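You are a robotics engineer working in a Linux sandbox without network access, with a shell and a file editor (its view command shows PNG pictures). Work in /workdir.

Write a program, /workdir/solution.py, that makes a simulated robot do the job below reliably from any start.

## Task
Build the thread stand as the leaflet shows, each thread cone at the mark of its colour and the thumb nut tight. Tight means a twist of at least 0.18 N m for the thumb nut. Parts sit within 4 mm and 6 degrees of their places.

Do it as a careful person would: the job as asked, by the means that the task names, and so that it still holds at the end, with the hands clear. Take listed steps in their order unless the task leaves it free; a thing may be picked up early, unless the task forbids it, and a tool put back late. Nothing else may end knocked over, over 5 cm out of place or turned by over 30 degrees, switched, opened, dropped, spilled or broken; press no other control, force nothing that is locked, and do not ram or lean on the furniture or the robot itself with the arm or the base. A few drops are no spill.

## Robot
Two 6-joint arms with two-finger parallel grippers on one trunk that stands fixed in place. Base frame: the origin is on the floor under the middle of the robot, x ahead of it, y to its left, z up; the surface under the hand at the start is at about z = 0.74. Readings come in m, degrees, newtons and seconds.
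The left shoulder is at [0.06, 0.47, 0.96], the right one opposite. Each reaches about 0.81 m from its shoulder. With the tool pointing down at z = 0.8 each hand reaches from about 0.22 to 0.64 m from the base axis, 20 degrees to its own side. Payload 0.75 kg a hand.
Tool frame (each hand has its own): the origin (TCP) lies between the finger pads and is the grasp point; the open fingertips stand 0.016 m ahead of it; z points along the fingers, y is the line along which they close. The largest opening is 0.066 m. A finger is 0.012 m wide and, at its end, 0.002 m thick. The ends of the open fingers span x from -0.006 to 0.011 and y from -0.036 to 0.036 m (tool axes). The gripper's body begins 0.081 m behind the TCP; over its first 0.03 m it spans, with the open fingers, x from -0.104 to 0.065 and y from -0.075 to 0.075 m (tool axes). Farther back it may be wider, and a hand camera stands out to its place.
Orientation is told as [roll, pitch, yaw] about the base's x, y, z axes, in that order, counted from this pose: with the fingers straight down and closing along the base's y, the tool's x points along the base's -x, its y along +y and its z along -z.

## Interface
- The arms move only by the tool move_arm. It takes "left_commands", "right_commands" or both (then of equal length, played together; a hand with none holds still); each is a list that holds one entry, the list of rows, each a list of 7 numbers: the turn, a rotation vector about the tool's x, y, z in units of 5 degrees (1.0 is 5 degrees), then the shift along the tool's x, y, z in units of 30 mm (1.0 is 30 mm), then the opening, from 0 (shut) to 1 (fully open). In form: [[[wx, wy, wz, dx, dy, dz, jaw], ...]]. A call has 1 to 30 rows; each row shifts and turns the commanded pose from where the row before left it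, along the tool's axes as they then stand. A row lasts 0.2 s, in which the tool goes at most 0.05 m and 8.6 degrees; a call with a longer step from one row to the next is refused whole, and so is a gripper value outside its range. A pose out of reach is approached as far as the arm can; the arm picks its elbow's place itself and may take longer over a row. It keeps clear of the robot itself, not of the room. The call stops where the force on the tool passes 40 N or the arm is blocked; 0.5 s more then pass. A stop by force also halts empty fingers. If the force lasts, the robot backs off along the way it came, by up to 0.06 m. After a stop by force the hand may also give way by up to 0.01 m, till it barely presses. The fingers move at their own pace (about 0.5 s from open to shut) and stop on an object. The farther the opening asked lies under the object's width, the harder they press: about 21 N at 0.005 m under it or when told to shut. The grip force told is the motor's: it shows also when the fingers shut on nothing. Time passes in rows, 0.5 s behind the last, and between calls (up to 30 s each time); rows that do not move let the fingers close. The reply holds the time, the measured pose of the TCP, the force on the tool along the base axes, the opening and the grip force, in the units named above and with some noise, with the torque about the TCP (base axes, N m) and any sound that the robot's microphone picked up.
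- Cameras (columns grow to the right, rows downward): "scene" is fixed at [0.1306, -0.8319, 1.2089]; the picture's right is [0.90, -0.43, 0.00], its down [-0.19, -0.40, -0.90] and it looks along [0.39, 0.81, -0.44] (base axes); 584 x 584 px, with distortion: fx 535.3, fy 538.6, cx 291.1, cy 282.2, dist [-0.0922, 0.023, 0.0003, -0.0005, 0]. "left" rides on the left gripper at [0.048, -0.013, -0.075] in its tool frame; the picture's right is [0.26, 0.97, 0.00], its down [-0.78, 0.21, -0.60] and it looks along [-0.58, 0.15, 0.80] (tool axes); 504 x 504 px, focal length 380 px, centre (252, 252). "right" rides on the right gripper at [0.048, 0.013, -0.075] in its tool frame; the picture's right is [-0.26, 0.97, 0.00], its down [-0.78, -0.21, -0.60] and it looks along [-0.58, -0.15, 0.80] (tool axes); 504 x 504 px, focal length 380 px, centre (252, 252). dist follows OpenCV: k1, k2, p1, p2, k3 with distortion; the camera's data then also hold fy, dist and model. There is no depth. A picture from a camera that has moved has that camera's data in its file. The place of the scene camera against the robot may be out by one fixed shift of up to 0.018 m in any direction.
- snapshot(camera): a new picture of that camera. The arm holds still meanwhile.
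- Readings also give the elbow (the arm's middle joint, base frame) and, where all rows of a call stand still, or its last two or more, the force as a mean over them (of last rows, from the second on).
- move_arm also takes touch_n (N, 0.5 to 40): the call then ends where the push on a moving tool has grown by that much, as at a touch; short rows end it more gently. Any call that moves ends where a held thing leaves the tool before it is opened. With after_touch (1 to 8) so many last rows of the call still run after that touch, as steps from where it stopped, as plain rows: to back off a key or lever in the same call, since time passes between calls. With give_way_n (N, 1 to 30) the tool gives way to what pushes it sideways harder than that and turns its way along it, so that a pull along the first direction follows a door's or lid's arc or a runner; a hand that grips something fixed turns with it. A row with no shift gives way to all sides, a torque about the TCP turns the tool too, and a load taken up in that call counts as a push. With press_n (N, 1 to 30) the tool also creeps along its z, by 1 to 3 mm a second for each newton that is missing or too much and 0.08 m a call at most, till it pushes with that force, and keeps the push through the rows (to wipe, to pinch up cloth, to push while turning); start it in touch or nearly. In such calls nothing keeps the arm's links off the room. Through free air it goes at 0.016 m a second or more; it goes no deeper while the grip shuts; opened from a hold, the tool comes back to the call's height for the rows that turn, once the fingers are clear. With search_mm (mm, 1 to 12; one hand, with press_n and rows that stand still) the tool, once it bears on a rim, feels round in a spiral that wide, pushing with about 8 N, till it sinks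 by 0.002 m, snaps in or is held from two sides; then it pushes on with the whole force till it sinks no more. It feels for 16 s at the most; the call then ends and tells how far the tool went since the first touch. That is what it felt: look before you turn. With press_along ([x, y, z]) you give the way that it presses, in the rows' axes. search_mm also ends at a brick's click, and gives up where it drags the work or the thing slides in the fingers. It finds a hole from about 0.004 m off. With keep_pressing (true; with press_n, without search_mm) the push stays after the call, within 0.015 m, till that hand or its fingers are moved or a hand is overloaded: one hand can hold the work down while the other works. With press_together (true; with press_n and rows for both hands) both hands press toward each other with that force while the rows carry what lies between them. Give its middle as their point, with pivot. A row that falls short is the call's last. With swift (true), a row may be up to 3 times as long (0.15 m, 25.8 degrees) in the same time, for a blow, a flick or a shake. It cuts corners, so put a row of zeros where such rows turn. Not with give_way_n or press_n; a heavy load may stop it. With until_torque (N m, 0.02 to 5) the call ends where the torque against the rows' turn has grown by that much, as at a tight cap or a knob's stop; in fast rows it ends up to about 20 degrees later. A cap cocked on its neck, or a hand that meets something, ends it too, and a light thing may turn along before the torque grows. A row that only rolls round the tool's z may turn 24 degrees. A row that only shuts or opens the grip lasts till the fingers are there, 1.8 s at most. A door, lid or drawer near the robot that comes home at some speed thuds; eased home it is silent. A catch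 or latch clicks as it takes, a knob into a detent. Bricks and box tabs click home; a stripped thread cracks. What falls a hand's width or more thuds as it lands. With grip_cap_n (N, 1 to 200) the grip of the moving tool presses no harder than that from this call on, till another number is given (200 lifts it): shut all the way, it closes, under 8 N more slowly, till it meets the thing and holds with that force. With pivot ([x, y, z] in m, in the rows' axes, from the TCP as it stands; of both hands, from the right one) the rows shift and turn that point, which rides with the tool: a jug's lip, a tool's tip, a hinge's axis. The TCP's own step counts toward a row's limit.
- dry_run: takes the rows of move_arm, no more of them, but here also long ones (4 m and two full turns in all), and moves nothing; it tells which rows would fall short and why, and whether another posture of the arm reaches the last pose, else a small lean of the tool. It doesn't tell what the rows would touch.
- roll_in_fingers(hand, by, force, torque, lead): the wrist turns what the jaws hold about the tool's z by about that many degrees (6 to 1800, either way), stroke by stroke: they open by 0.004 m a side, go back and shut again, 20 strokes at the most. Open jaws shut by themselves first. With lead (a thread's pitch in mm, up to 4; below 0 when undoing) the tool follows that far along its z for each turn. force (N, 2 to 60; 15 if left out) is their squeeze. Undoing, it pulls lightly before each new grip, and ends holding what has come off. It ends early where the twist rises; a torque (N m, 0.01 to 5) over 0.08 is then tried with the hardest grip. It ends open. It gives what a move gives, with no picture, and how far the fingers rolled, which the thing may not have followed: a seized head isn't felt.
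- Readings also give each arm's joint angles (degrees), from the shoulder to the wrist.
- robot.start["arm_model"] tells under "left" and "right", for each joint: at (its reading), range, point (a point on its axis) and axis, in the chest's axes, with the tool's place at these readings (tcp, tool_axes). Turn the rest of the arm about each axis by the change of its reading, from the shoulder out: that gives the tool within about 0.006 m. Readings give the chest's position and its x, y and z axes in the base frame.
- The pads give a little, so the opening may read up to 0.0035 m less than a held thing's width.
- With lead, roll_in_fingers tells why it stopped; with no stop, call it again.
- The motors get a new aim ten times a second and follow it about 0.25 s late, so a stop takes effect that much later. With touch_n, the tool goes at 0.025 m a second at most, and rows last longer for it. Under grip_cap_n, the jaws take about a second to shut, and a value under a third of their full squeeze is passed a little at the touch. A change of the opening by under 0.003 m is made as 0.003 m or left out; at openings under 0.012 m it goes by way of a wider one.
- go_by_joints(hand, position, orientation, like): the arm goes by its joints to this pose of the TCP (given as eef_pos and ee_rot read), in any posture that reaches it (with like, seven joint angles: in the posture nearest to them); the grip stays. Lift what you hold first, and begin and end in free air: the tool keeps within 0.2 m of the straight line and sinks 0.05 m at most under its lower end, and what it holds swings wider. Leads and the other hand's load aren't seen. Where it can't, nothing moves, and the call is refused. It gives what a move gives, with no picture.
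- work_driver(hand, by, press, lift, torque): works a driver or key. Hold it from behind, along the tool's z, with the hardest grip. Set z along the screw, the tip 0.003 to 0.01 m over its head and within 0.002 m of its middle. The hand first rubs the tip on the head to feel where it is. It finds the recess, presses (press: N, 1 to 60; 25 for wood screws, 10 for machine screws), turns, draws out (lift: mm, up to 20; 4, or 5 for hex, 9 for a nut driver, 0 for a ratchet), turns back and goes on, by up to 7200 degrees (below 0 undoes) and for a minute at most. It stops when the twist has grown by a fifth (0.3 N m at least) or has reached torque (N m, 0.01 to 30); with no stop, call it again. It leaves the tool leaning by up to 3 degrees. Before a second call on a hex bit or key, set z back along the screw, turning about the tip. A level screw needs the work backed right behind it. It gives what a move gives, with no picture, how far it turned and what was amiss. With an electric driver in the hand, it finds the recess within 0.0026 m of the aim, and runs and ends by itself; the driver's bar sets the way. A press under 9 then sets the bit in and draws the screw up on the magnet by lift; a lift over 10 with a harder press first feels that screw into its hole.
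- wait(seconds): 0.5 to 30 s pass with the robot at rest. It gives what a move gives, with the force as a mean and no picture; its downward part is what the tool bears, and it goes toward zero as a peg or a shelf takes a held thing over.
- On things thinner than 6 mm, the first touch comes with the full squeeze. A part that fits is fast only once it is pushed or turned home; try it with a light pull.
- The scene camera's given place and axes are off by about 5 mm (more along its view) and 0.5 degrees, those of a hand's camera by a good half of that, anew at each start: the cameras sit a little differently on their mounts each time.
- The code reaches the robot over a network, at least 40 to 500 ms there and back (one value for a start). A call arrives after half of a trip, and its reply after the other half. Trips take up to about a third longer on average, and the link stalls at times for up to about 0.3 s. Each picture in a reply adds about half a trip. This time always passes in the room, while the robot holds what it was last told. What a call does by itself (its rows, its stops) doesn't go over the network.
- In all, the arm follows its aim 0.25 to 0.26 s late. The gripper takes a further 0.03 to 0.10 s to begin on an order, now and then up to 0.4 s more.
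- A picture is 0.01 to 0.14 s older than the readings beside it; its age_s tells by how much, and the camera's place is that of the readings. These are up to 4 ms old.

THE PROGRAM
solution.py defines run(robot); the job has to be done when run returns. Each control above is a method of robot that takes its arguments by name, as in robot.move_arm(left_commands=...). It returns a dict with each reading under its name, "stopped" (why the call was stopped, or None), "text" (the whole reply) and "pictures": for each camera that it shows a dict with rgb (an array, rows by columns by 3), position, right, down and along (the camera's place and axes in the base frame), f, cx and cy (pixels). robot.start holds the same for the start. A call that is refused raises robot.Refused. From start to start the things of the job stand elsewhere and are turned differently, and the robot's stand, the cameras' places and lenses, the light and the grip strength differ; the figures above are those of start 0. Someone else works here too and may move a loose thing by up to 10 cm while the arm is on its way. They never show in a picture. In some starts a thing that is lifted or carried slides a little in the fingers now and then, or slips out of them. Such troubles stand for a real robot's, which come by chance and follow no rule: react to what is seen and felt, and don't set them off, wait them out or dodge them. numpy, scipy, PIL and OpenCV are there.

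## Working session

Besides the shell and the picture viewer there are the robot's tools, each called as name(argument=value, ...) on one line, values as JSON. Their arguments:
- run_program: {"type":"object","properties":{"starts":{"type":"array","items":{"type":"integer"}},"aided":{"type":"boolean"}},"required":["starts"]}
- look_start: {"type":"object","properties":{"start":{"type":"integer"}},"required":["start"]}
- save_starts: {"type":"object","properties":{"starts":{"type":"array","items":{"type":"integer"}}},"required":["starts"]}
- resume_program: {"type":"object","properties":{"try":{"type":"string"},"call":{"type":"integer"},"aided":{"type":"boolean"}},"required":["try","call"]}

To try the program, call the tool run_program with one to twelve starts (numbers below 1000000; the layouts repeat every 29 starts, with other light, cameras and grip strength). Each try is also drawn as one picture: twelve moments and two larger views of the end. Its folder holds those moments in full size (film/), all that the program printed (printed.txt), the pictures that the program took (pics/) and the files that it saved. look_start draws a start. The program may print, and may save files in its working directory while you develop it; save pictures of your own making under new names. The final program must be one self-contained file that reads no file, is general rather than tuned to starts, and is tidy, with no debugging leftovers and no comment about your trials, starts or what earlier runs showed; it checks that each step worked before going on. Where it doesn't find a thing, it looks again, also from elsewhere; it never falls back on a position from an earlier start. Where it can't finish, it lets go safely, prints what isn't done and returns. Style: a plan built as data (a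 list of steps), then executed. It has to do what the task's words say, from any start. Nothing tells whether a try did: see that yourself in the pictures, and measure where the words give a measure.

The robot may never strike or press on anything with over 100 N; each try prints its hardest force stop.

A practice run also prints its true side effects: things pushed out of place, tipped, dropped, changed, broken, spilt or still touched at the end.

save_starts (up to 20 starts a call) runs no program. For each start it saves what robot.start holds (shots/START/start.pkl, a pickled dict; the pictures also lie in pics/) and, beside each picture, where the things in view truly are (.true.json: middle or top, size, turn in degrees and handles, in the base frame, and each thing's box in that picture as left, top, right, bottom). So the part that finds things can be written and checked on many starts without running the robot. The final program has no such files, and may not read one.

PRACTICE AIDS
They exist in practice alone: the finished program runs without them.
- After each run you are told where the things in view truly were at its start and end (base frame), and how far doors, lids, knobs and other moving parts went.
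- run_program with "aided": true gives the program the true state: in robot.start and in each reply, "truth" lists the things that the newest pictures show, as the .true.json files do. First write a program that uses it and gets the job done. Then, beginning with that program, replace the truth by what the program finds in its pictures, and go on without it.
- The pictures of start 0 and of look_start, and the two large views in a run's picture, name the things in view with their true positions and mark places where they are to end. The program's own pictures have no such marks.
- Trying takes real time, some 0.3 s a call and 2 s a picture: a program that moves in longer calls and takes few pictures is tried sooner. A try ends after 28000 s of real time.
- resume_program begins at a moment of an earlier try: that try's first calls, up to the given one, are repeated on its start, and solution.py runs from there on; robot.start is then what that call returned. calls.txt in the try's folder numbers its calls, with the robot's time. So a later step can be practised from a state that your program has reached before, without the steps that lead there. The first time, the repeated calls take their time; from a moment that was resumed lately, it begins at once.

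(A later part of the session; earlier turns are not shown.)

```bash
cd /workdir && cat src/10_geom.py src/15_kin.py src/20_shape.py src/25_parts.py
```

```text
from collections import namedtuple
from copy import copy
from dataclasses import dataclass
from itertools import islice, product

import cv2
import numpy as np
from scipy.spatial import ConvexHull
from scipy.spatial.transform import Rotation

# ------------------------------------------------------------------ geometry

MM, DEG = 1e-3, np.pi / 180
UP = np.array([0.0, 0.0, 1.0])
TABLE = 0.74
FINGERS_DOWN = np.diag([-1.0, 1.0, -1.0])
norm, inv = np.linalg.norm, np.linalg.inv


def unit(v):
    return v / np.maximum(norm(v, axis=-1, keepdims=True), 1e-12)


def turn(vector):
    return cv2.Rodrigues(np.array(vector, float))[0]


def turn_of(R):
    return Rotation.from_matrix(R).as_rotvec()


def rot_y(a):
    c, s = np.cos(a), np.sin(a)
    return np.array([[c, 0, s], [0, 1, 0], [-s, 0, c]])


def rot_z(a):
    c, s = np.cos(a), np.sin(a)
    return np.array([[c, -s, 0], [s, c, 0], [0, 0, 1]])


def frame(p=(0, 0, 0), R=np.eye(3)):
    T = np.eye(4)
    T[:3, :3], T[:3, 3] = R, p
    return T


def carry(T, points):
    return np.asarray(points) @ T[:3, :3].T + T[:3, 3]


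def carry_balls(T, balls):
    return np.c_[carry(T, balls[:, :3]), balls[:, 3]]


def nudged(T, x):
    """T shifted by x[:3] and turned about its own origin by x[3:], in the outer axes."""
    return frame(T[:3, 3] + x[:3], turn(x[3:6]) @ T[:3, :3])


def gap(A, B):
    """The nudge that takes A to B."""
    return np.r_[B[:3, 3] - A[:3, 3], turn_of(B[:3, :3] @ A[:3, :3].T)]


def raised(T, height):
    return frame(T[:3, 3] + UP * height, T[:3, :3])


def yaw_of(T):
    return np.arctan2(T[1, 0], T[0, 0])


def levelled(T, z=TABLE):
    return frame([*T[:2, 3], z], rot_z(yaw_of(T)))


def cells(xs, ys, z):
    return np.stack(np.broadcast_arrays(xs[:, None], ys, z), -1).reshape(-1, 3)


def wrap(a, period=2 * np.pi):
    return (a + period / 2) % period - period / 2


def skew(v):
    return np.array([[0, -v[2], v[1]], [v[2], 0, -v[0]], [-v[1], v[0], 0]])


def lever(arm):
    """Maps a nudge at one point to the nudge at a point `arm` away from it."""
    return np.block([[np.eye(3), -skew(arm)], [np.zeros((3, 3)), np.eye(3)]])


def spread(xy, z, lean, yaw):
    """Covariance of a pose from its deviations in mm and degrees."""
    return np.diag(np.array([xy * MM, xy * MM, z * MM, lean * DEG, lean * DEG, yaw * DEG]) ** 2)


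# ------------------------------------------------------------------ the robot's build

SIDE = {'left': 1, 'right': -1}
LINKS = np.array([[0, 0, 0], [0.0596, 0, 0.3], [0, 0, 0.3], [0, 0, 0], [0, 0, 0.1997], [0, 0, 0]])
LIMITS = np.array([[-175, 175], [-104, 70], [2, 178], [-175, 175], [-105, 126], [-175, 175]]) * DEG
STIFFNESS = np.array([43.0, 265.0, 227.0, 10.0, 37.0, 10.0])      # N m a radian
PLAY = np.array([0.25, 0.5, 0.38, 0.1, 0.12, 0.18]) * DEG         # lag of each joint from friction
REACH = 0.594                                                     # shoulder to wrist
FULL_OPENING = 0.066
PAD = np.array([2.0, 0.0, 8.0]) * MM                              # where a part's axis passes the pads
JOINT_LEVERS = np.array([0.5, 0.3, 0.25, 0.2, 0.2, 0.25])         # metres of way counted for a radian


def shoulder(hand):
    return np.array([0.06, 0.47 * SIDE[hand], 0.96])


def camera_mount(hand):
    s = SIDE[hand]
    axes = [[0.2556 * s, 0.9668, 0], [-0.776, 0.2052 * s, -0.5965], [-0.5767, 0.1525 * s, 0.8026]]
    return frame([0.048, -0.0128 * s, -0.075], Rotation.from_matrix(np.transpose(axes)).as_matrix())


def forward(hand, q):
    """The tool's pose, and each joint's place and axis."""
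    p, R, places, axes = shoulder(hand), np.eye(3), [], []
    for i, (angle, link) in enumerate(zip(q, LINKS)):
        rolls = i in (0, 3, 5)
        places.append(p)
        axes.append(R[:, 2 if rolls else 1])
        R = R @ (rot_z(angle) if rolls else rot_y(angle))
        p = p + R @ link
    return frame(p, R), np.array(places), np.array(axes)


def jacobian(hand, q):
    T, places, axes = forward(hand, q)
    return np.c_[np.cross(axes, T[:3, 3] - places), axes].T


def wrist_of(hand, T):
    return T[:3, 3] - LINKS[4, 2] * T[:3, 2] - shoulder(hand)


def joints_for(hand, T):
    w = wrist_of(hand, T)
    upper, lower, bend = norm(LINKS[1]), LINKS[2, 2], np.arctan2(LINKS[1, 0], LINKS[1, 2])
    elbow = np.arccos(np.clip((w @ w - upper ** 2 - lower ** 2) / (2 * upper * lower), -1, 1))
    q1 = np.arctan2(w[1], w[0])
    q2 = np.arctan2(norm(w[:2]), w[2]) - bend - np.arctan2(lower * np.sin(elbow), upper + lower * np.cos(elbow))
    M = (rot_z(q1) @ rot_y(q2 + elbow + bend)).T @ T[:3, :3]
    return np.array([q1, q2, elbow + bend, np.arctan2(M[1, 2], M[0, 2]),
                     np.arccos(np.clip(M[2, 2], -1, 1)), np.arctan2(M[2, 1], -M[2, 0])])


def read_pose(reply, hand):
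    R = Rotation.from_euler('xyz', reply[hand + '_ee_rot'], degrees=True).as_matrix()
    return frame(reply[hand + '_eef_pos'], R @ FINGERS_DOWN)


def finger_hulls(width):
    """Corners of the convex pieces of both fingers, in the tool's frame."""
    wedge = [(x, y, 16) for x in (-1.6, 8.2) for y in (0, 1.9)]
    wedge += [(x, y, -50) for x in (-25.2, 22.2) for y in (6.4, 28.6)]
    heel = [(x, y, z) for y in (8, 23.3)
            for x, z in ((29.8, -50.5), (30.9, -58), (28.9, -61), (0, -80), (0, -45))]
    return [(np.array(hull) * MM + [0, width / 2, 0]) * [1, side, 1]
            for side in (1, -1) for hull in (wedge, heel)]


def finger_outlines(mount, width, focal=379.6, centre=251.5):
    outlines = []
    for hull in finger_hulls(width):
        q = carry(inv(mount), hull)
        uv = q[:, :2] / np.maximum(q[:, 2:], 3 * MM) * focal + centre
        outlines.append(uv[cv2.convexHull(uv.astype(np.float32), returnPoints=False)[:, 0]])
    return outlines


def finger_mask(mount, width, margin=4, size=504):
    mask = np.zeros((size, size), np.uint8)
    for outline in finger_outlines(mount, width):
        cv2.fillConvexPoly(mask, np.int32(np.round(outline)), 1)
    return cv2.dilate(mask, cv2.getStructuringElement(cv2.MORPH_ELLIPSE, (2 * margin + 1,) * 2)) > 0


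def weight_torques(hand, q):
    """What the links' weight does to each joint, N m."""
    T, places, axes = forward(hand, q)
    centres = [(places[1] + places[2]) / 2, (places[2] + places[4]) / 2, places[4] + 0.07 * T[:3, 2]]
    torques = np.zeros(6)
    for centre, weight, last in zip(centres, (5.0, 5.0, 5.5), (1, 2, 4)):
        moments = np.cross(centre - places[:last + 1], -weight * UP)
        torques[:last + 1] += (moments * axes[:last + 1]).sum(1)
    return torques


def tool_pose(p, azimuth, tilt):
    """The tool at p, its fingers leaning from straight down by `tilt` toward `azimuth`."""
    return frame(p, rot_z(azimuth) @ rot_y(-tilt) @ FINGERS_DOWN)


def bearing(hand, p):
    return np.arctan2(*(p - shoulder(hand))[1::-1])


def reachable(hand, T):
    """Joint angles for a pose that the arm takes with some ease, else None."""
    if norm(wrist_of(hand, T)) > REACH:
        return None
    q = joints_for(hand, T)
    free = (q > LIMITS[:, 0] + 6 * DEG).all() and (q < LIMITS[:, 1] - 6 * DEG).all()
    return q if free and q[4] > 14 * DEG and abs(q[3]) < 80 * DEG else None


def body_balls(width):
    """Balls (x, y, z, radius) that fill the gripper with a little to spare, in the tool's frame."""
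    balls = []
    for wedge in finger_hulls(width)[::2]:
        balls += [(*(a + (b - a) * t), 0.002 + 0.003 * t) for a, b in zip(wedge[:4], wedge[4:])
                  for t in (0, 0.12, 0.25, 0.4, 0.6, 0.8, 1, 1.25)]
    balls += [(x, y, -0.093, 0.017) for x in (-0.008, 0.018) for y in np.linspace(-0.063, 0.063, 7)]
    balls += [(0.051, y, -0.085, 0.02) for y in (-0.014, 0.014)]
    balls += [(x, y, -0.115, 0.028) for x in (-0.05, -0.083) for y in (-0.012, 0.012)]
    return np.array(balls + [(0, 0, z, 0.045) for z in (-0.13, -0.165, -0.2)])


def arm_balls(hand, q, tool_balls):
    T, places, _ = forward(hand, q)
    forearm = places[4] + np.linspace(0.15, 1, 6)[:, None] * (places[2] - places[4])
    return np.r_[carry_balls(T, tool_balls), np.c_[forearm, np.full(6, 0.045)]]


# ------------------------------------------------------------------ edge models

def circle(radius, z, x=0.0, y=0.0, n=32):
    a = (np.arange(n) + 0.5) * 2 * np.pi / n
    return np.c_[x + radius * np.cos(a), y + radius * np.sin(a), np.full(n, z)]


def oblong(dx, dy, z, x=0.0, y=0.0):
    return np.array([[x + a * dx / 2, y + b * dy / 2, z]
                     for a, b in ((1, 1), (-1, 1), (-1, -1), (1, -1))])


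Solid = namedtuple('Solid', 'pose half round')


def box(least, most):
    least, most = np.array(least), np.array(most)
    return Solid(frame((least + most) / 2), (most - least) / 2, False)


def clearance(balls, solids):
    """For each ball (x, y, z, radius), the room between it and the nearest box or cylinder."""
    room = np.full(len(balls), 0.1)
    least, most = balls[:, :3].min(0) - 0.1, balls[:, :3].max(0) + 0.1
    for pose, half, round_ in solids:
        extent = abs(pose[:3, :3]) @ half
        if (pose[:3, 3] + extent > least).all() and (pose[:3, 3] - extent < most).all():
            p = abs((balls[:, :3] - pose[:3, 3]) @ pose[:3, :3])
            d = np.c_[np.hypot(p[:, 0], p[:, 1]), p[:, 2]] - half[1:] if round_ else p - half
            room = np.minimum(room, norm(np.maximum(d, 0), axis=1) + np.minimum(d.max(1), 0) - balls[:, 3])
    return room


class Shape:
    """Points on the edges of a part, and the convex blocks that hide them; built in mm."""

    def __init__(self, pitch=2.0):
        self.pitch, self.blocks, self.solids = pitch, [], []
        self.data, self.paint = np.zeros((0, 18)), np.zeros(0, 'U8')

    def edge(self, a, b, face1, face2, out, paint, limb=False, sunk=0.0):
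        n = max(1, round(norm(b - a) / self.pitch))
        points = a + (np.arange(n)[:, None] + 0.5) / n * (b - a)
        rest = np.r_[unit(b - a), face1, face2, out, limb, sunk * MM, norm(b - a) / n * MM]
        self.data = np.r_[self.data, np.c_[points * MM, np.tile(rest, (n, 1))]]
        self.paint = np.r_[self.paint, [paint] * n]

    def block(self, low, high, paint, edges='bst'):
        """A convex block between two outlines.

        `edges` names those that show: b(ottom), s(ide), t(op), or T for a rounded top edge.
        """
        low2, high2 = np.roll(low, -1, 0), np.roll(high, -1, 0)
        sides = unit(np.cross(low2 - low, high - low))
        for i, side in enumerate(sides):
            if 'b' in edges:
                self.edge(low[i], low2[i], side, -UP, side - UP, paint)
            if 't' in edges.lower():
                self.edge(high[i], high2[i], side, UP, side + UP, paint, limb='T' in edges)
            if 's' in edges:
                self.edge(low[i], high[i], side, sides[i - 1], side + sides[i - 1], paint,
                          limb=len(low) > 8)
        faces = np.r_[sides, [UP, -UP]]
        self.blocks.append((faces, (faces * np.r_[low, high[:1], low[:1]]).sum(1) * MM))
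        least, most = np.r_[low, high].min(0) * MM, np.r_[low, high].max(0) * MM
        self.solids.append(Solid(frame((least + most) / 2), (most - least) / 2, len(low) > 8))
        return self

    def hull(self, corners, paint):
        """A convex block around some corners, of which only the silhouette shows."""
        hull = ConvexHull(corners)
        faces = hull.equations[:, :3]
        for i, (ends, neighbours) in enumerate(zip(hull.simplices, hull.neighbors)):
            for k, j in enumerate(neighbours):
                if i < j and faces[i] @ faces[j] < 0.995:
                    self.edge(*corners[np.delete(ends, k)], faces[i], faces[j], faces[i] + faces[j], paint, True)
        self.blocks.append((faces, -hull.equations[:, 3] * MM))
        return self

    def mark(self, outline, paint, inside=True, sunk=0.0):
        """An outline on an upward face, with `paint` inside it or around it."""
        for a, b in zip(outline, np.roll(outline, -1, 0)):
            out = unit(np.cross(b - a, UP)) * (1 if inside else -1)
            self.edge(a, b, UP, UP, out, paint, sunk=sunk)
        return self

    def add(self, other, pose):
        """Takes in another shape at a pose."""
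        R, data = pose[:3, :3], other.data.copy()
        data[:, :15] = (data[:, :15].reshape(-1, 5, 3) @ R.T).reshape(-1, 15)
        data[:, :3] += pose[:3, 3]
        self.data, self.paint = np.r_[self.data, data], np.r_[self.paint, other.paint]
        self.blocks += [(faces @ R.T, offsets + faces @ R.T @ pose[:3, 3]) for faces, offsets in other.blocks]
        self.solids += other.solids_at(pose)
        return self

    def solids_at(self, pose):
        return [Solid(pose @ s.pose, s.half, s.round) for s in self.solids]

    def balls(self, radius=2 * MM):
        """Small balls over the part's edges, to test it against other things."""
        points = self.data[:, :3]
        points = points[np.unique(np.round(points / (9 * MM)), axis=0, return_index=True)[1]]
        return np.c_[points, np.full(len(points), radius)]

    def hides(self, eye, points):
        ray = points - eye
        hidden = np.zeros(len(points), bool)
        least, most = self.data[:, :3].min(0), self.data[:, :3].max(0)
        near = norm(np.cross(unit(ray), (least + most) / 2 - eye), axis=1) < norm(most - least) / 2 + 0.01
        for faces, offsets in self.blocks if near.any() else ():
            rate = ray[near] @ faces.T
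            t = (offsets - 0.1 * MM - faces @ eye) / np.where(abs(rate) < 1e-12, 1e-12, rate)
            enter = np.where(rate < 0, t, 0).max(1)
            leave = np.where(rate < 0, 1, t).min(1)
            hidden[near] |= enter < np.minimum(leave, 1)
        return hidden

    def seen_from(self, eye):
        """Indices of the edge points that an eye (in the part's frame) sees."""
        sight = unit(eye - self.data[:, :3])
        one, two = ((sight * self.data[:, i:i + 3]).sum(1) for i in (6, 9))
        shown = np.where(self.data[:, 15] > 0, one * two < 0, np.maximum(one, two) > 0.03)
        index = np.flatnonzero(shown)
        return index[~self.hides(eye, self.data[index, :3] + self.data[index, 16:17] * UP)]


# ------------------------------------------------------------------ the parts (mm, z up from the foot)

COLOURS = ('blue', 'orange', 'red', 'green')
BOSSES = [(-12.0, 74.0 * (1.5 - i)) for i in range(4)]
BOSS_TOP, SOCKET, SOCKET_TOP = 31.8, (46.0, 0.0), 56.0
RACK_HOLES = [('pin', 97.5, 5.3), ('pin', 62.5, 5.3), ('pin', 27.5, 5.3), ('pin', -7.5, 5.3),
              ('upper mast', -47.5, 9.65), ('lower mast', -92.5, 12.7)]
RACK_FLOOR, LEAFLET_LEAN = 6.0, 30 * DEG


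def base_shape():
    shape = Shape(2.5).block(oblong(135, 299.5, 0), oblong(135, 299.5, 11), 'grey', 'T')
    for x, y in BOSSES:
        shape.block(circle(11.95, 12, x, y), circle(11.95, BOSS_TOP, x, y), 'grey')
        shape.mark(circle(6.15, BOSS_TOP, x, y, 16), 'grey', inside=False)
        shape.mark(circle(4, BOSS_TOP - 1.8, x, y, 16), 'any', sunk=1.8)
        shape.mark(oblong(13.55, 57.7, 12, -55.1, y), 'white', inside=False)
    shape.block(oblong(30, 30, 12, *SOCKET), oblong(30, 30, SOCKET_TOP, *SOCKET), 'grey')
    shape.mark(oblong(19.9, 19.9, SOCKET_TOP, *SOCKET), 'grey', inside=False)
    shape.mark(oblong(15.9, 15.9, SOCKET_TOP - 2, *SOCKET), 'any', sunk=2)
    return shape.mark(oblong(18.2, 290.2, 12, -55), 'white')


def rack_shape():
    shape = Shape(3).block(oblong(44, 235, 0), oblong(44, 235, 30), 'wood', 't')
    for _, y, radius in RACK_HOLES:
        shape.mark(circle(radius, 30, 0, y, 16), 'wood', inside=False)
    return shape


def leaflet_shape():
    """A leaning board on the y axis, and the prop behind it."""
    board = Shape(6).block(oblong(0.4, 420.4, 0), oblong(0.4, 420.4, 300.3), 'white')
    shape = Shape().add(board, frame(5 * MM * UP, rot_y(LEAFLET_LEAN)))
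    shape.solids += [box((x, -0.21, 0), (0.19, 0.21, x / np.tan(LEAFLET_LEAN))) for x in np.arange(0.005, 0.16, 0.029)]
    return shape


def pin_shape():
    shape = Shape(1.5).block(circle(4, 1, n=16), circle(4, 99, n=16), 'any', 'bsT')
    return shape


def plate_shape():
    shape = Shape().block(circle(28, 0.2), circle(28, 8), 'black', 'bsT')
    return shape.mark(circle(25.55, 9), 'grey').mark(circle(7, 9, n=16), 'grey', inside=False)


def holder_shape():
    shape = Shape().block(circle(14.6, 0), circle(13, 29.5), 'white', 'bsT')
    shape.block(circle(13, 29.5), circle(9.1, 38), 'white', 'st')
    return shape.mark(circle(4.6, 38, n=16), 'white', inside=False)


def cone_shape(colour):
    shape = Shape(2.5).block(circle(19, 0), circle(19, 11), 'any', '')
    shape.block(circle(25.9, 11), circle(19.3, 96.8), colour, 'bsT')
    shape.block(circle(12, 100.4), circle(11.7, 110), 'white')
    return shape.mark(circle(8.85, 110), 'white', inside=False)


def lower_mast_shape():
    shape = Shape(1.5).block(oblong(15.5, 15.5, 0), oblong(15.5, 15.5, 95), 'any', 'bs')
    shape.block(oblong(21, 21, 95), oblong(21, 21, 135), 'black')
    return shape.mark(oblong(12, 12, 133.2), 'black', sunk=1.8)


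def upper_mast_shape():
    shape = Shape(1.5).block(oblong(11.5, 11.5, 0), oblong(11.5, 11.5, 93), 'any', 'bs')
    shape.block(oblong(20, 20, 93), oblong(20, 20, 97), 'black')
    shape.block(oblong(11.5, 11.5, 97), oblong(11.5, 11.5, 119), 'any', 'bsT')
    return shape.block(circle(2.9, 119, n=16), circle(2.9, 132, n=16), 'any', 'sT')


def guide_shape():
    shape = Shape(2.5).block(oblong(14.1, 244.2, 0, -58), oblong(14.1, 244.2, 9.9, -58), 'white')
    shape.block(oblong(39, 13.8, 0, -31.5), oblong(39, 13.8, 9.9, -31.5), 'white', 'bT')
    shape.block(oblong(24.2, 24.2, 0), oblong(24.2, 24.2, 22), 'white').mark(oblong(12, 12, 22), 'white', False)
    for _, y in BOSSES:
        shape.mark(circle(5.85, 10.1, -58, y, 16), 'white', inside=False)
    return shape


def nut_shape():
    shape = Shape(1.5).block(circle(15.2, 6), circle(15.2, 16), 'black', 'bsT')
    return shape.mark(circle(3.5, 17, n=16), 'black', inside=False)


@dataclass
class Kind:
    name: str
    shape: Shape
    paint: str
    level: float             # a height at which it shows this paint
    turns: int = 0           # how many turns about its axis look alike; 0 for a round part
    count: int = 1
    grip: float = 0.0        # the height at which it is gripped
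    width: float = 0.0       # its width there
    stands: bool = True      # whether it may be put down on the table

    @property
    def top(self):
        return self.shape.data[:, 2].max()


KINDS = {kind.name: kind for kind in [
    Kind('base', base_shape(), 'grey', 10, turns=1),
    Kind('leaflet', leaflet_shape(), 'white', 3, turns=1),
    Kind('rack', rack_shape(), 'wood', 110, turns=1),
    Kind('pin', pin_shape(), 'grey', 98, count=4, grip=83, width=8, stands=False),
    *[Kind(colour + ' cone', cone_shape(colour), colour, 60, grip=82, width=41) for colour in COLOURS],
    Kind('guide arm', guide_shape(), 'white', 9.5, turns=1, grip=21.5, width=24),
    Kind('plate', plate_shape(), 'grey', 7.5, count=4, grip=4, width=56),
    Kind('holder', holder_shape(), 'white', 25, count=4, grip=17, width=27),
    Kind('lower mast', lower_mast_shape(), 'black', 128, turns=4, grip=116, width=21, stands=False),
    Kind('upper mast', upper_mast_shape(), 'black', 96, turns=4, grip=109, width=11.5, stands=False),
    Kind('thumb nut', nut_shape(), 'black', 12, grip=10, width=30),
]}
```

```bash
cd /workdir && cat src/30_view.py src/40_calib.py src/45_arm.py
```

```text
# ------------------------------------------------------------------ pictures

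def ramp(x, low, high):
    return np.clip((x - low) / (high - low), 0, 1)


def sample(image, uv):
    flat = uv.reshape(-1, 1, 2).astype(np.float32)
    parts = [cv2.remap(image, flat[i:i + 30000], None, cv2.INTER_LINEAR,
                       borderMode=cv2.BORDER_REPLICATE) for i in range(0, len(flat), 30000)]
    return np.concatenate(parts or [np.zeros(0)]).reshape(uv.shape[:-1] + image.shape[2:])


class View:
    """One picture, the pose of its camera and what is known to block the sight."""

    def __init__(self, picture, pose, doubt, blind=None):
        self.pose, self.doubt = pose, doubt
        self.focal = np.array([picture['f'], picture.get('fy', picture['f'])])
        self.centre = np.array([picture['cx'], picture['cy']]) - 0.5
        self.dist = np.array(picture.get('dist', np.zeros(5)), float)
        self.rgb = cv2.GaussianBlur(picture['rgb'].astype(np.float32), (0, 0), 0.6)
        self.size = self.rgb.shape[0]
        self.blind = np.zeros(self.rgb.shape[:2], bool) if blind is None else blind
        self.screens, self.maps = [], {}
        r, g, b = np.log(self.rgb + 4).transpose(2, 0, 1)
        self.light, self.warm, self.green = np.log(self.rgb.mean(2) + 4), r - b, g - (r + b) / 2
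        wood = (abs(self.warm - 0.65) < 0.25) & (abs(self.green - 0.04) < 0.1) & ~self.blind
        self.light -= np.median(self.light[wood]) if wood.sum() > 2000 else np.log(125)

    def paint(self, name):
        """How much each pixel looks like the named surface, from 0 to 1."""
        if name not in self.maps:
            light, warm, green = self.light, self.warm, self.green
            plain = ramp(abs(green), 0.22, 0.14)

            def tinted(hue, span, depth):
                r, g, b = self.rgb.transpose(2, 0, 1)
                off = wrap(np.arctan2(np.sqrt(3) * (g - b), 2 * r - g - b) / DEG - hue, 360)
                full = np.ptp(self.rgb, axis=2) / (self.rgb.max(2) + 8)
                return ramp(abs(off), 1.2 * span, 0.8 * span) * ramp(full, depth - 0.08, depth + 0.08)

            self.maps[name] = {
                'any': lambda: np.ones_like(light),
                'black': lambda: ramp(light, -0.6, -0.95) * ramp(abs(warm), 0.8, 0.55),
                'grey': lambda: ramp(warm, 0.33, 0.18) * ramp(warm, -0.7, -0.5) * plain,
                'white': lambda: ramp(abs(warm - 0.15), 0.38, 0.24) * ramp(light, -0.6, -0.25) * plain,
                'wood': lambda: ramp(abs(warm - 0.7), 0.42, 0.3) * plain,
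                'blue': lambda: tinted(-125, 16, 0.38),
                'green': lambda: tinted(93, 30, 0.42),
                'red': lambda: tinted(-2, 12, 0.38),
                'orange': lambda: tinted(16, 7, 0.64),
            }[name]().astype(np.float32)
        return self.maps[name]

    def project(self, points):
        q = (points - self.pose[:3, 3]) @ self.pose[:3, :3]
        xy = q[..., :2] / np.maximum(q[..., 2:], 1e-3)
        if self.dist.any():
            r = np.minimum((xy ** 2).sum(-1, keepdims=True), 2.0)
            xy = xy * (1 + self.dist[0] * r + self.dist[1] * r * r)
        return xy * self.focal + self.centre

    def ray(self, uv):
        xy = bent = (np.asarray(uv, float) - self.centre) / self.focal
        for _ in range(5 if self.dist.any() else 0):
            r = (xy ** 2).sum(-1, keepdims=True)
            xy = bent / (1 + self.dist[0] * r + self.dist[1] * r * r)
        return unit(np.concatenate([xy, np.ones_like(xy[..., :1])], -1) @ self.pose[:3, :3].T)

    def at_height(self, uv, z):
        ray, eye = self.ray(uv), self.pose[:3, 3]
        return eye + ray * (z - eye[2]) / np.minimum(ray[..., 2:], -1e-3)

    def frames(self, points):
        """Whether points lie in the picture, and clear of the fingers."""
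        uv = self.project(points)
        col, row = np.clip(np.round(uv), 0, self.size - 1).astype(int).T
        return ((uv > 4) & (uv < self.size - 5)).all(-1) & ~self.blind[row, col]

    def shows(self, points):
        inside = self.frames(points)
        for shape, pose in self.screens:
            back = inv(pose)
            inside[inside] = ~shape.hides(carry(back, self.pose[:3, 3]), carry(back, points[inside]))
        return inside

    def outline(self, shape, pose):
        """Visible edge points of a part: places, pixels, outward normals, paints, shares."""
        index = shape.seen_from(carry(inv(pose), self.pose[:3, 3]))
        points = carry(pose, shape.data[index, :3])
        keep = self.shows(points)
        index, points = index[keep], points[keep]
        uv = self.project(points)
        along, out = (self.project(points + 1e-4 * shape.data[index, i:i + 3] @ pose[:3, :3].T) - uv
                      for i in (3, 12))
        normal = unit(along[:, ::-1] * [1, -1])
        normal *= np.where((normal * out).sum(1) < 0, -1, 1)[:, None]
        share = np.minimum(norm(along, axis=1) / 1e-4 * shape.data[index, 17] / 4, 1)
        return points, uv, normal, shape.paint[index], share

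    def profiles(self, uv, normal, paint, reach):
        """Edge strength along each normal, in half pixels from -reach to reach."""
        steps = np.arange(-2 * reach - 1, 2 * reach + 2) / 2
        spots = uv[:, None] + steps[:, None] * normal[:, None]
        tangent = normal[:, None, ::-1] * [1, -1]
        colour = sum(sample(self.rgb, spots + k * tangent) for k in (-1, 0, 1)) / 3
        level = colour.mean(2)[:, 1:-1]
        slope = norm(colour[:, 2:] - colour[:, :-2], axis=2)
        strength = slope / (level + 25)
        fits = np.ones_like(strength)
        for name in set(paint) - {'any'}:
            mine = paint == name
            fits[mine] = sample(self.paint(name), spots[mine, 1:-1] - 2 * normal[mine, None])
        return steps[1:-1], slope, strength / (strength + 0.07) * (0.15 + 0.85 * fits)

    def edges(self, uv, normal, paint, reach):
        """Offset to the best edge near each outline point, and its worth."""
        steps, slope, worth = self.profiles(uv, normal, paint, int(np.ceil(reach)) + 1)
        peak = (slope[:, 1:-1] >= slope[:, :-2]) & (slope[:, 1:-1] > slope[:, 2:])
        score = peak * worth[:, 1:-1] * np.exp(-0.5 * (steps[1:-1] / reach) ** 2)
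        rows, best = np.arange(len(uv)), score.argmax(1) + 1
        a, b, c = (slope[rows, best + k] for k in (-1, 0, 1))
        offset = steps[best] + np.clip(0.25 * (c - a) / np.maximum(2 * b - a - c, 1e-6), -0.3, 0.3)
        return offset, np.where(score.max(1) > 0, worth[rows, best], 0)

    def slopes(self):
        """Edge strength across each of eight directions."""
        if 'slopes' not in self.maps:
            soft = cv2.GaussianBlur(self.rgb, (0, 0), 0.8)
            dx, dy = (cv2.Sobel(soft, -1, i, 1 - i, scale=1 / 8) for i in (1, 0))
            xx, xy, yy = (dx * dx).sum(2), (dx * dy).sum(2), (dy * dy).sum(2)
            level, maps = soft.mean(2) + 25, []
            for a in np.arange(8) * np.pi / 8:
                c, s = np.cos(a), np.sin(a)
                across = np.maximum(c * c * xx + 2 * c * s * xy + s * s * yy, 0)
                strength = np.sqrt(across) / level
                aligned = (across / (xx + yy + 1e-6)) ** 2
                maps.append((strength / (strength + 0.05) * aligned * ~self.blind).astype(np.float32))
            self.maps['slopes'] = maps
        return self.maps['slopes']

    def sweep(self, shape, pose, reach, blur=1.2, level=True):
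        """The pose shifted (level, or across the sight) to where its outline fits best, and how well."""
        points, uv, normal, paint, share = self.outline(shape, pose)
        if len(uv) < 8:
            return pose, 0.0
        pad, total = reach + 3, np.zeros((2 * reach + 1,) * 2, np.float32)
        slopes = [np.pad(m, pad) for m in self.slopes()]
        paints = {name: np.pad(0.15 + 0.85 * self.paint(name), pad) for name in set(paint)}
        way = np.round(np.arctan2(normal[:, 1], normal[:, 0]) / np.pi * 8).astype(int) % 8
        for (u, v), (i, j), k, name, w in zip(np.round(uv).astype(int) + 3,
                                              np.round(uv - 2 * normal).astype(int) + 3, way, paint, share):
            n = len(total)
            total += w * slopes[k][v:v + n, u:u + n] * paints[name][j:j + n, i:i + n]
        total = cv2.GaussianBlur(total / share.sum(), (0, 0), blur)
        offsets = np.arange(-reach, reach + 1)
        total *= 1 - 0.15 * (offsets[:, None] ** 2 + offsets ** 2) / reach ** 2
        row, col = np.unravel_index(total.argmax(), total.shape)
        middle, eye = points.mean(0), self.pose[:3, 3]
        pixel = self.project(middle) + [col - reach, row - reach]
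        place = self.at_height(pixel, middle[2]) if level else eye + self.ray(pixel) * norm(middle - eye)
        return nudged(pose, np.r_[place - middle, 0, 0, 0]), float(total.max())


class Fit:
    """A part's pose as fitted to one picture."""

    def __init__(self, view, shape, guess, cov, start=None, reaches=(5, 3, 2, 1.5, 1.2)):
        shift = lever(guess[:3, 3] - view.pose[:3, 3])
        prior = inv(cov + shift @ view.doubt @ shift.T)
        self.pose = guess if start is None else start
        self.support, self.count, self.info = 0.0, 0.0, np.zeros((6, 6))
        for reach in reaches:
            points, uv, normal, paint, share = view.outline(shape, self.pose)
            if len(uv) < 8:
                self.support = 0.0
                break
            offset, worth = view.edges(uv, normal, paint, reach)
            grad = np.stack([((view.project(points + 1e-5 * e) - uv) * normal).sum(1) / 1e-5
                             for e in np.eye(3)], 1)
            J = np.c_[grad, np.cross(points - self.pose[:3, 3], grad)]
            pull, step = prior @ gap(self.pose, guess), np.zeros(6)
            for scale in (reach, reach / 2, reach / 3, reach / 3):
                weight = share * worth ** 2 / (1 + ((offset - J @ step) / scale) ** 2) ** 2
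                self.info = J.T @ (J * weight[:, None])
                step = np.linalg.solve(self.info + prior, J.T @ (weight * offset) + pull)
            self.pose = nudged(self.pose, step)
            hit = (abs(offset - J @ step) < 1.0) * ramp(worth, 0.2, 0.45)
            self.support, self.count = float(hit @ share / share.sum()), float(hit @ share)
        self.view, self.cov = view, inv(self.info + prior)
        moved = gap(guess, self.pose)
        self.surprise = float(np.sqrt(moved @ prior @ moved))


# ------------------------------------------------------------------ calibration

def finger_shape():
    shape = Shape(0.8)
    for wedge in finger_hulls(FULL_OPENING)[::2]:
        shape.hull(wedge / MM, 'black')
    keep = shape.data[:, 2] > -0.036
    shape.data, shape.paint = shape.data[keep], shape.paint[keep]
    return shape


class Calibration:
    """Where the hands and their cameras truly are, learnt from pictures of the base and the fingers.

    Each arm has 17 unknowns: six joint offsets, the shift and lean of its foot, its camera's seat.
    Each place at which the base was seen adds three: x, y and yaw.
    """

    DEVIATION = np.r_[np.array([1.5, 0.6, 0.6, 3, 2, 2]) * DEG, [2.5 * MM] * 3, [0.25 * DEG] * 2,
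                      [2.2 * MM] * 3, [0.2 * DEG] * 3]
    SPAN = {'left': np.arange(17), 'right': np.arange(17, 34)}
    SCATTER = spread(0.25, 0.25, 0.05, 0.05)

    def __init__(self):
        self.x, self.cov = np.zeros(34), np.diag(np.tile(self.DEVIATION, 2) ** 2)
        self.sightings, self.seats = [], {hand: [] for hand in SIDE}

    def foot(self, hand):
        ideal = frame(shoulder(hand))
        return nudged(ideal, np.r_[self.x[self.SPAN[hand][6:11]], 0]) @ inv(ideal)

    def mount(self, hand):
        return nudged(camera_mount(hand), self.x[self.SPAN[hand][11:]])

    def tool(self, hand, motors):
        return self.foot(hand) @ forward(hand, motors + self.x[self.SPAN[hand][:6]])[0]

    def motors(self, hand, tool):
        return joints_for(hand, inv(self.foot(hand)) @ tool) - self.x[self.SPAN[hand][:6]]

    def camera(self, hand, motors):
        """The camera's pose at these motor angles, and how it hangs on the unknowns."""
        tool = self.tool(hand, motors)
        pose = tool @ self.mount(hand)
        H = np.zeros((6, len(self.x)))
        H[:, self.SPAN[hand]] = np.c_[lever(pose[:3, 3] - tool[:3, 3]) @ jacobian(hand, motors),
                                      lever(pose[:3, 3] - shoulder(hand))[:, :5],
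                                      np.kron(np.eye(2), tool[:3, :3])]
        return pose, H

    def doubt(self, hand, q):
        H = self.camera(hand, q)[1]
        return H @ self.cov @ H.T + self.SCATTER

    def place(self, view):
        """Gives a hand's picture the camera pose that is best known by now."""
        view.pose, view.doubt = self.camera(view.hand, view.motors)[0], self.doubt(view.hand, view.motors)
        return view

    def base(self, first=-3):
        x, y, yaw = self.x[first:][:3]
        return frame([x, y, TABLE], rot_z(yaw))

    def new_place(self, pose):
        self.x = np.r_[self.x, pose[:2, 3], yaw_of(pose)]
        self.cov = np.pad(self.cov, (0, 3))
        self.cov[-3:, -3:] = np.diag([0.05, 0.05, 0.1]) ** 2

    def misfit(self, hand, q, seen, info, first):
        """One sighting's residual, its slope and its noise."""
        camera, H = self.camera(hand, q)
        base = camera @ seen
        shift = lever(base[:3, 3] - camera[:3, 3])
        H = -shift @ H
        H[[0, 1, 5], [first, first + 1, first + 2]] = 1
        return gap(self.base(first), base), H, inv(info + inv(spread(50, 50, 30, 30))) + shift @ self.SCATTER @ shift.T

    def add(self, hand, q, fit):
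        sighting = (hand, q, inv(fit.view.pose) @ fit.pose, fit.info)
        if self.sightings:
            residual, H, noise = self.misfit(*sighting, len(self.x) - 3)
        if not self.sightings or residual @ np.linalg.solve(H @ self.cov @ H.T + noise, residual) > 120:
            self.new_place(fit.pose)
        self.sightings.append((*sighting, len(self.x) - 3))
        self.solve()

    def add_fingers(self, hand, picture):
        view, shape = View(picture, camera_mount(hand), spread(2.5, 2.5, 0.25, 0.25)), finger_shape()
        start = view.sweep(shape, np.eye(4), 30, level=False)[0]
        fit = Fit(view, shape, np.eye(4), np.zeros((6, 6)), start, (10, 8, 6, 4, 3, 2, 1.5))
        if fit.support > 0.6:
            self.seats[hand].append(gap(view.pose, inv(fit.pose) @ view.pose))
            self.solve()

    def solve(self):
        extra = len(self.x) - 34
        for _ in range(3):
            info = np.diag(np.r_[np.tile(self.DEVIATION, 2) ** -2, np.ones(extra)])
            pull = info @ np.r_[-self.x[:34], np.zeros(extra)]
            for hand, seats in self.seats.items():
                if seats:
                    part = self.SPAN[hand][11:]
                    weight = 1 / np.diag(spread(0.35, 0.5, 0.15, 0.15))
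                    info[part, part] += weight
                    pull[part] += weight * (np.median(seats, 0) - self.x[part])
            for sighting in self.sightings:
                residual, H, noise = self.misfit(*sighting)
                weight = inv(noise + H @ self.cov @ H.T)
                weight = inv(noise) / (1 + residual @ weight @ residual / 30)
                info += H.T @ weight @ H
                pull += H.T @ weight @ residual
            self.x = self.x + np.linalg.solve(info, pull)
        self.cov = inv(info)


# ------------------------------------------------------------------ moving an arm

class Trouble(Exception):
    """A step did not work; it may be tried again."""


class Arm:
    """One arm, moved in true (calibrated) terms, with its sag and friction allowed for."""

    def __init__(self, robot, hand, calibration):
        self.robot, self.hand, self.calibration = robot, hand, calibration
        self.jaw, self.held, self.in_hand = 1.0, None, None
        self.home = joints_for(hand, tool_pose([0.3, 0.45 * SIDE[hand], 1.05], 0, 0))
        self.read(robot.start)
        self.aim, self.bias = self.motors, np.zeros(6)

    def read(self, reply):
        self.reply, self.width = reply, reply[self.hand + '_width']
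        self.motors = joints_for(self.hand, read_pose(reply, self.hand))

    @property
    def pose(self):
        return self.calibration.tool(self.hand, self.motors)

    @property
    def q(self):
        return joints_for(self.hand, self.pose)

    def balls(self, width=None):
        """The gripper and what it holds, as balls in the tool's frame."""
        balls = body_balls(max(self.width, self.jaw * FULL_OPENING) if width is None or self.held else width)
        return np.r_[balls, carry_balls(self.in_hand, self.held.kind.shape.balls())] if self.held else balls

    def to_motors(self, q):
        return self.calibration.motors(self.hand, forward(self.hand, q)[0])

    def aims(self, path, wrench=np.zeros(6)):
        """Motor aims that take the true joints along a path, pushing with `wrench` at the TCP."""
        aims, reached, lead = [], self.motors, np.zeros(6)
        for q, load in zip(path, np.broadcast_to(wrench, (len(path), 6))):
            q = self.to_motors(q)
            moving = abs(q - reached) > 0.05 * DEG
            lead = np.where(moving, PLAY * np.sign(q - reached), lead)
            reached = np.where(moving, q, reached)
            torques = jacobian(self.hand, q).T @ load - weight_torques(self.hand, q)
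            aims.append(reached + lead + self.bias + torques / STIFFNESS)
        return aims

    def rows(self, aims, splits=None):
        """The rows of move_arm for a list of aims, and the aim that each row ends at."""
        rows, ends, at = [], [], self.aim
        for aim in aims:
            T0 = forward(self.hand, at)[0]
            step = gap(T0, forward(self.hand, aim)[0])
            n = splits or int(max(norm(step[:3]) / 0.04, norm(step[3:]) / (7 * DEG))) + 1
            for k in range(1, n + 1):
                ends.append(at + (aim - at) * k / n)
                T1 = forward(self.hand, ends[-1])[0]
                d, T0 = inv(T0) @ T1, T1
                rows.append(np.r_[turn_of(d[:3, :3]) / (5 * DEG), d[:3, 3] / 0.03, self.jaw].tolist())
            at = aim
        return rows, ends

    def note(self, reply, aim):
        """Takes in the reply to a call that should have ended at `aim`."""
        self.read(reply)
        self.aim = self.motors.copy() if reply['stopped'] else aim

    def take(self, reply, aim):
        self.note(reply, aim)
        if reply['stopped']:
            raise Trouble(f"the {self.hand} arm was stopped: {reply['stopped']}")

    def send(self, aims):
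        rows, ends = self.rows(aims)
        for i in range(0, len(rows), 30):
            reply = self.robot.move_arm(**{self.hand + '_commands': [rows[i:i + 30]]})
            self.take(reply, ends[i:i + 30][-1])

    def follow(self, path, free=True, wrench=np.zeros(6)):
        """Goes along a path of true joint angles. In free air it learns from what it falls short."""
        goal = self.to_motors(path[-1])
        asked = abs(goal - self.motors) > 0.05 * DEG
        self.send(self.aims(path, wrench))
        if free:
            self.bias = np.clip(self.bias + 0.6 * asked * (goal - self.motors), -1.5 * DEG, 1.5 * DEG)

    def go_home_by_joints(self):
        """From any posture to the home pose; this also tells exactly what is commanded."""
        T = forward(self.hand, self.home)[0]
        like = np.insert(self.home / DEG * ([-1, 1, 1, -1, 1, -1] if self.hand == 'left' else 1), 2, 0)
        reply = self.robot.go_by_joints(hand=self.hand, position=T[:3, 3].tolist(),
                                        orientation=[0.0, 0.0, 0.0], like=like.tolist())
        self.take(reply, self.home)

    def straight(self, goal, step, start=None):
        """Joint angles along a straight line of the tool."""
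        start = self.pose if start is None else start
        move = gap(start, goal)
        n = int(max(norm(move[:3]) / step, norm(move[3:]) / (4 * DEG))) + 1
        poses = [nudged(start, move * k / n) for k in range(1, n + 1)]
        if max(norm(wrist_of(self.hand, T)) for T in poses) > REACH + 6 * MM:
            raise Trouble(f'out of the {self.hand} arm\'s reach')
        return [joints_for(self.hand, T) for T in poses]

    def line(self, goal, step=10 * MM, **options):
        self.follow(self.straight(goal, step), **options)

    def settle(self, goal, point=(0, 0, 0), within=0.9 * MM, height=1.5 * MM, lean=0.8 * DEG, tries=10):
        """Brings a point that rides with the tool to its place, in the end by the wrist alone."""
        for _ in range(tries):
            pose = self.pose
            shift = lever(pose[:3, :3] @ point)
            miss = np.r_[carry(goal, point) - carry(pose, point), gap(pose, goal)[3:]]
            if norm(miss[:2]) < within and abs(miss[2]) < height and norm(miss[3:]) < lean:
                break
            weights = 1 / np.r_[within / 5, within / 5, height / 2, [lean / 2] * 3]
            J = weights[:, None] * (shift @ jacobian(self.hand, self.q))
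            ease = np.diag((np.array([0.1, 0.12, 0.12, 0.6, 0.6, 1.0]) * DEG) ** -2.0)
            if norm(miss[:3]) > 3 * MM or abs(miss[2]) > height or norm(miss[3:]) > lean:
                ease = ease / 100
            self.follow([self.q + np.linalg.solve(J.T @ J + ease, J.T @ (weights * miss))])
        return norm((carry(goal, point) - carry(self.pose, point))[:2])

    def grip(self, width, rows=3, **options):
        self.jaw = float(np.clip(width / FULL_OPENING, 0, 1))
        still = [[0.0] * 6 + [self.jaw]] * rows
        self.take(self.robot.move_arm(**{self.hand + '_commands': [still]}, **options), self.aim)

    def look(self):
        picture = self.robot.snapshot(camera=self.hand)['pictures'][self.hand]
        axes = Rotation.from_matrix(np.transpose([picture[k] for k in ('right', 'down', 'along')]))
        tool = frame(picture['position'], axes.as_matrix()) @ inv(camera_mount(self.hand))
        self.motors = joints_for(self.hand, tool)
        view = View(picture, None, None, finger_mask(self.calibration.mount(self.hand), self.width, 5))
        view.picture, view.hand, view.motors = picture, self.hand, self.motors
        return self.calibration.place(view)
```

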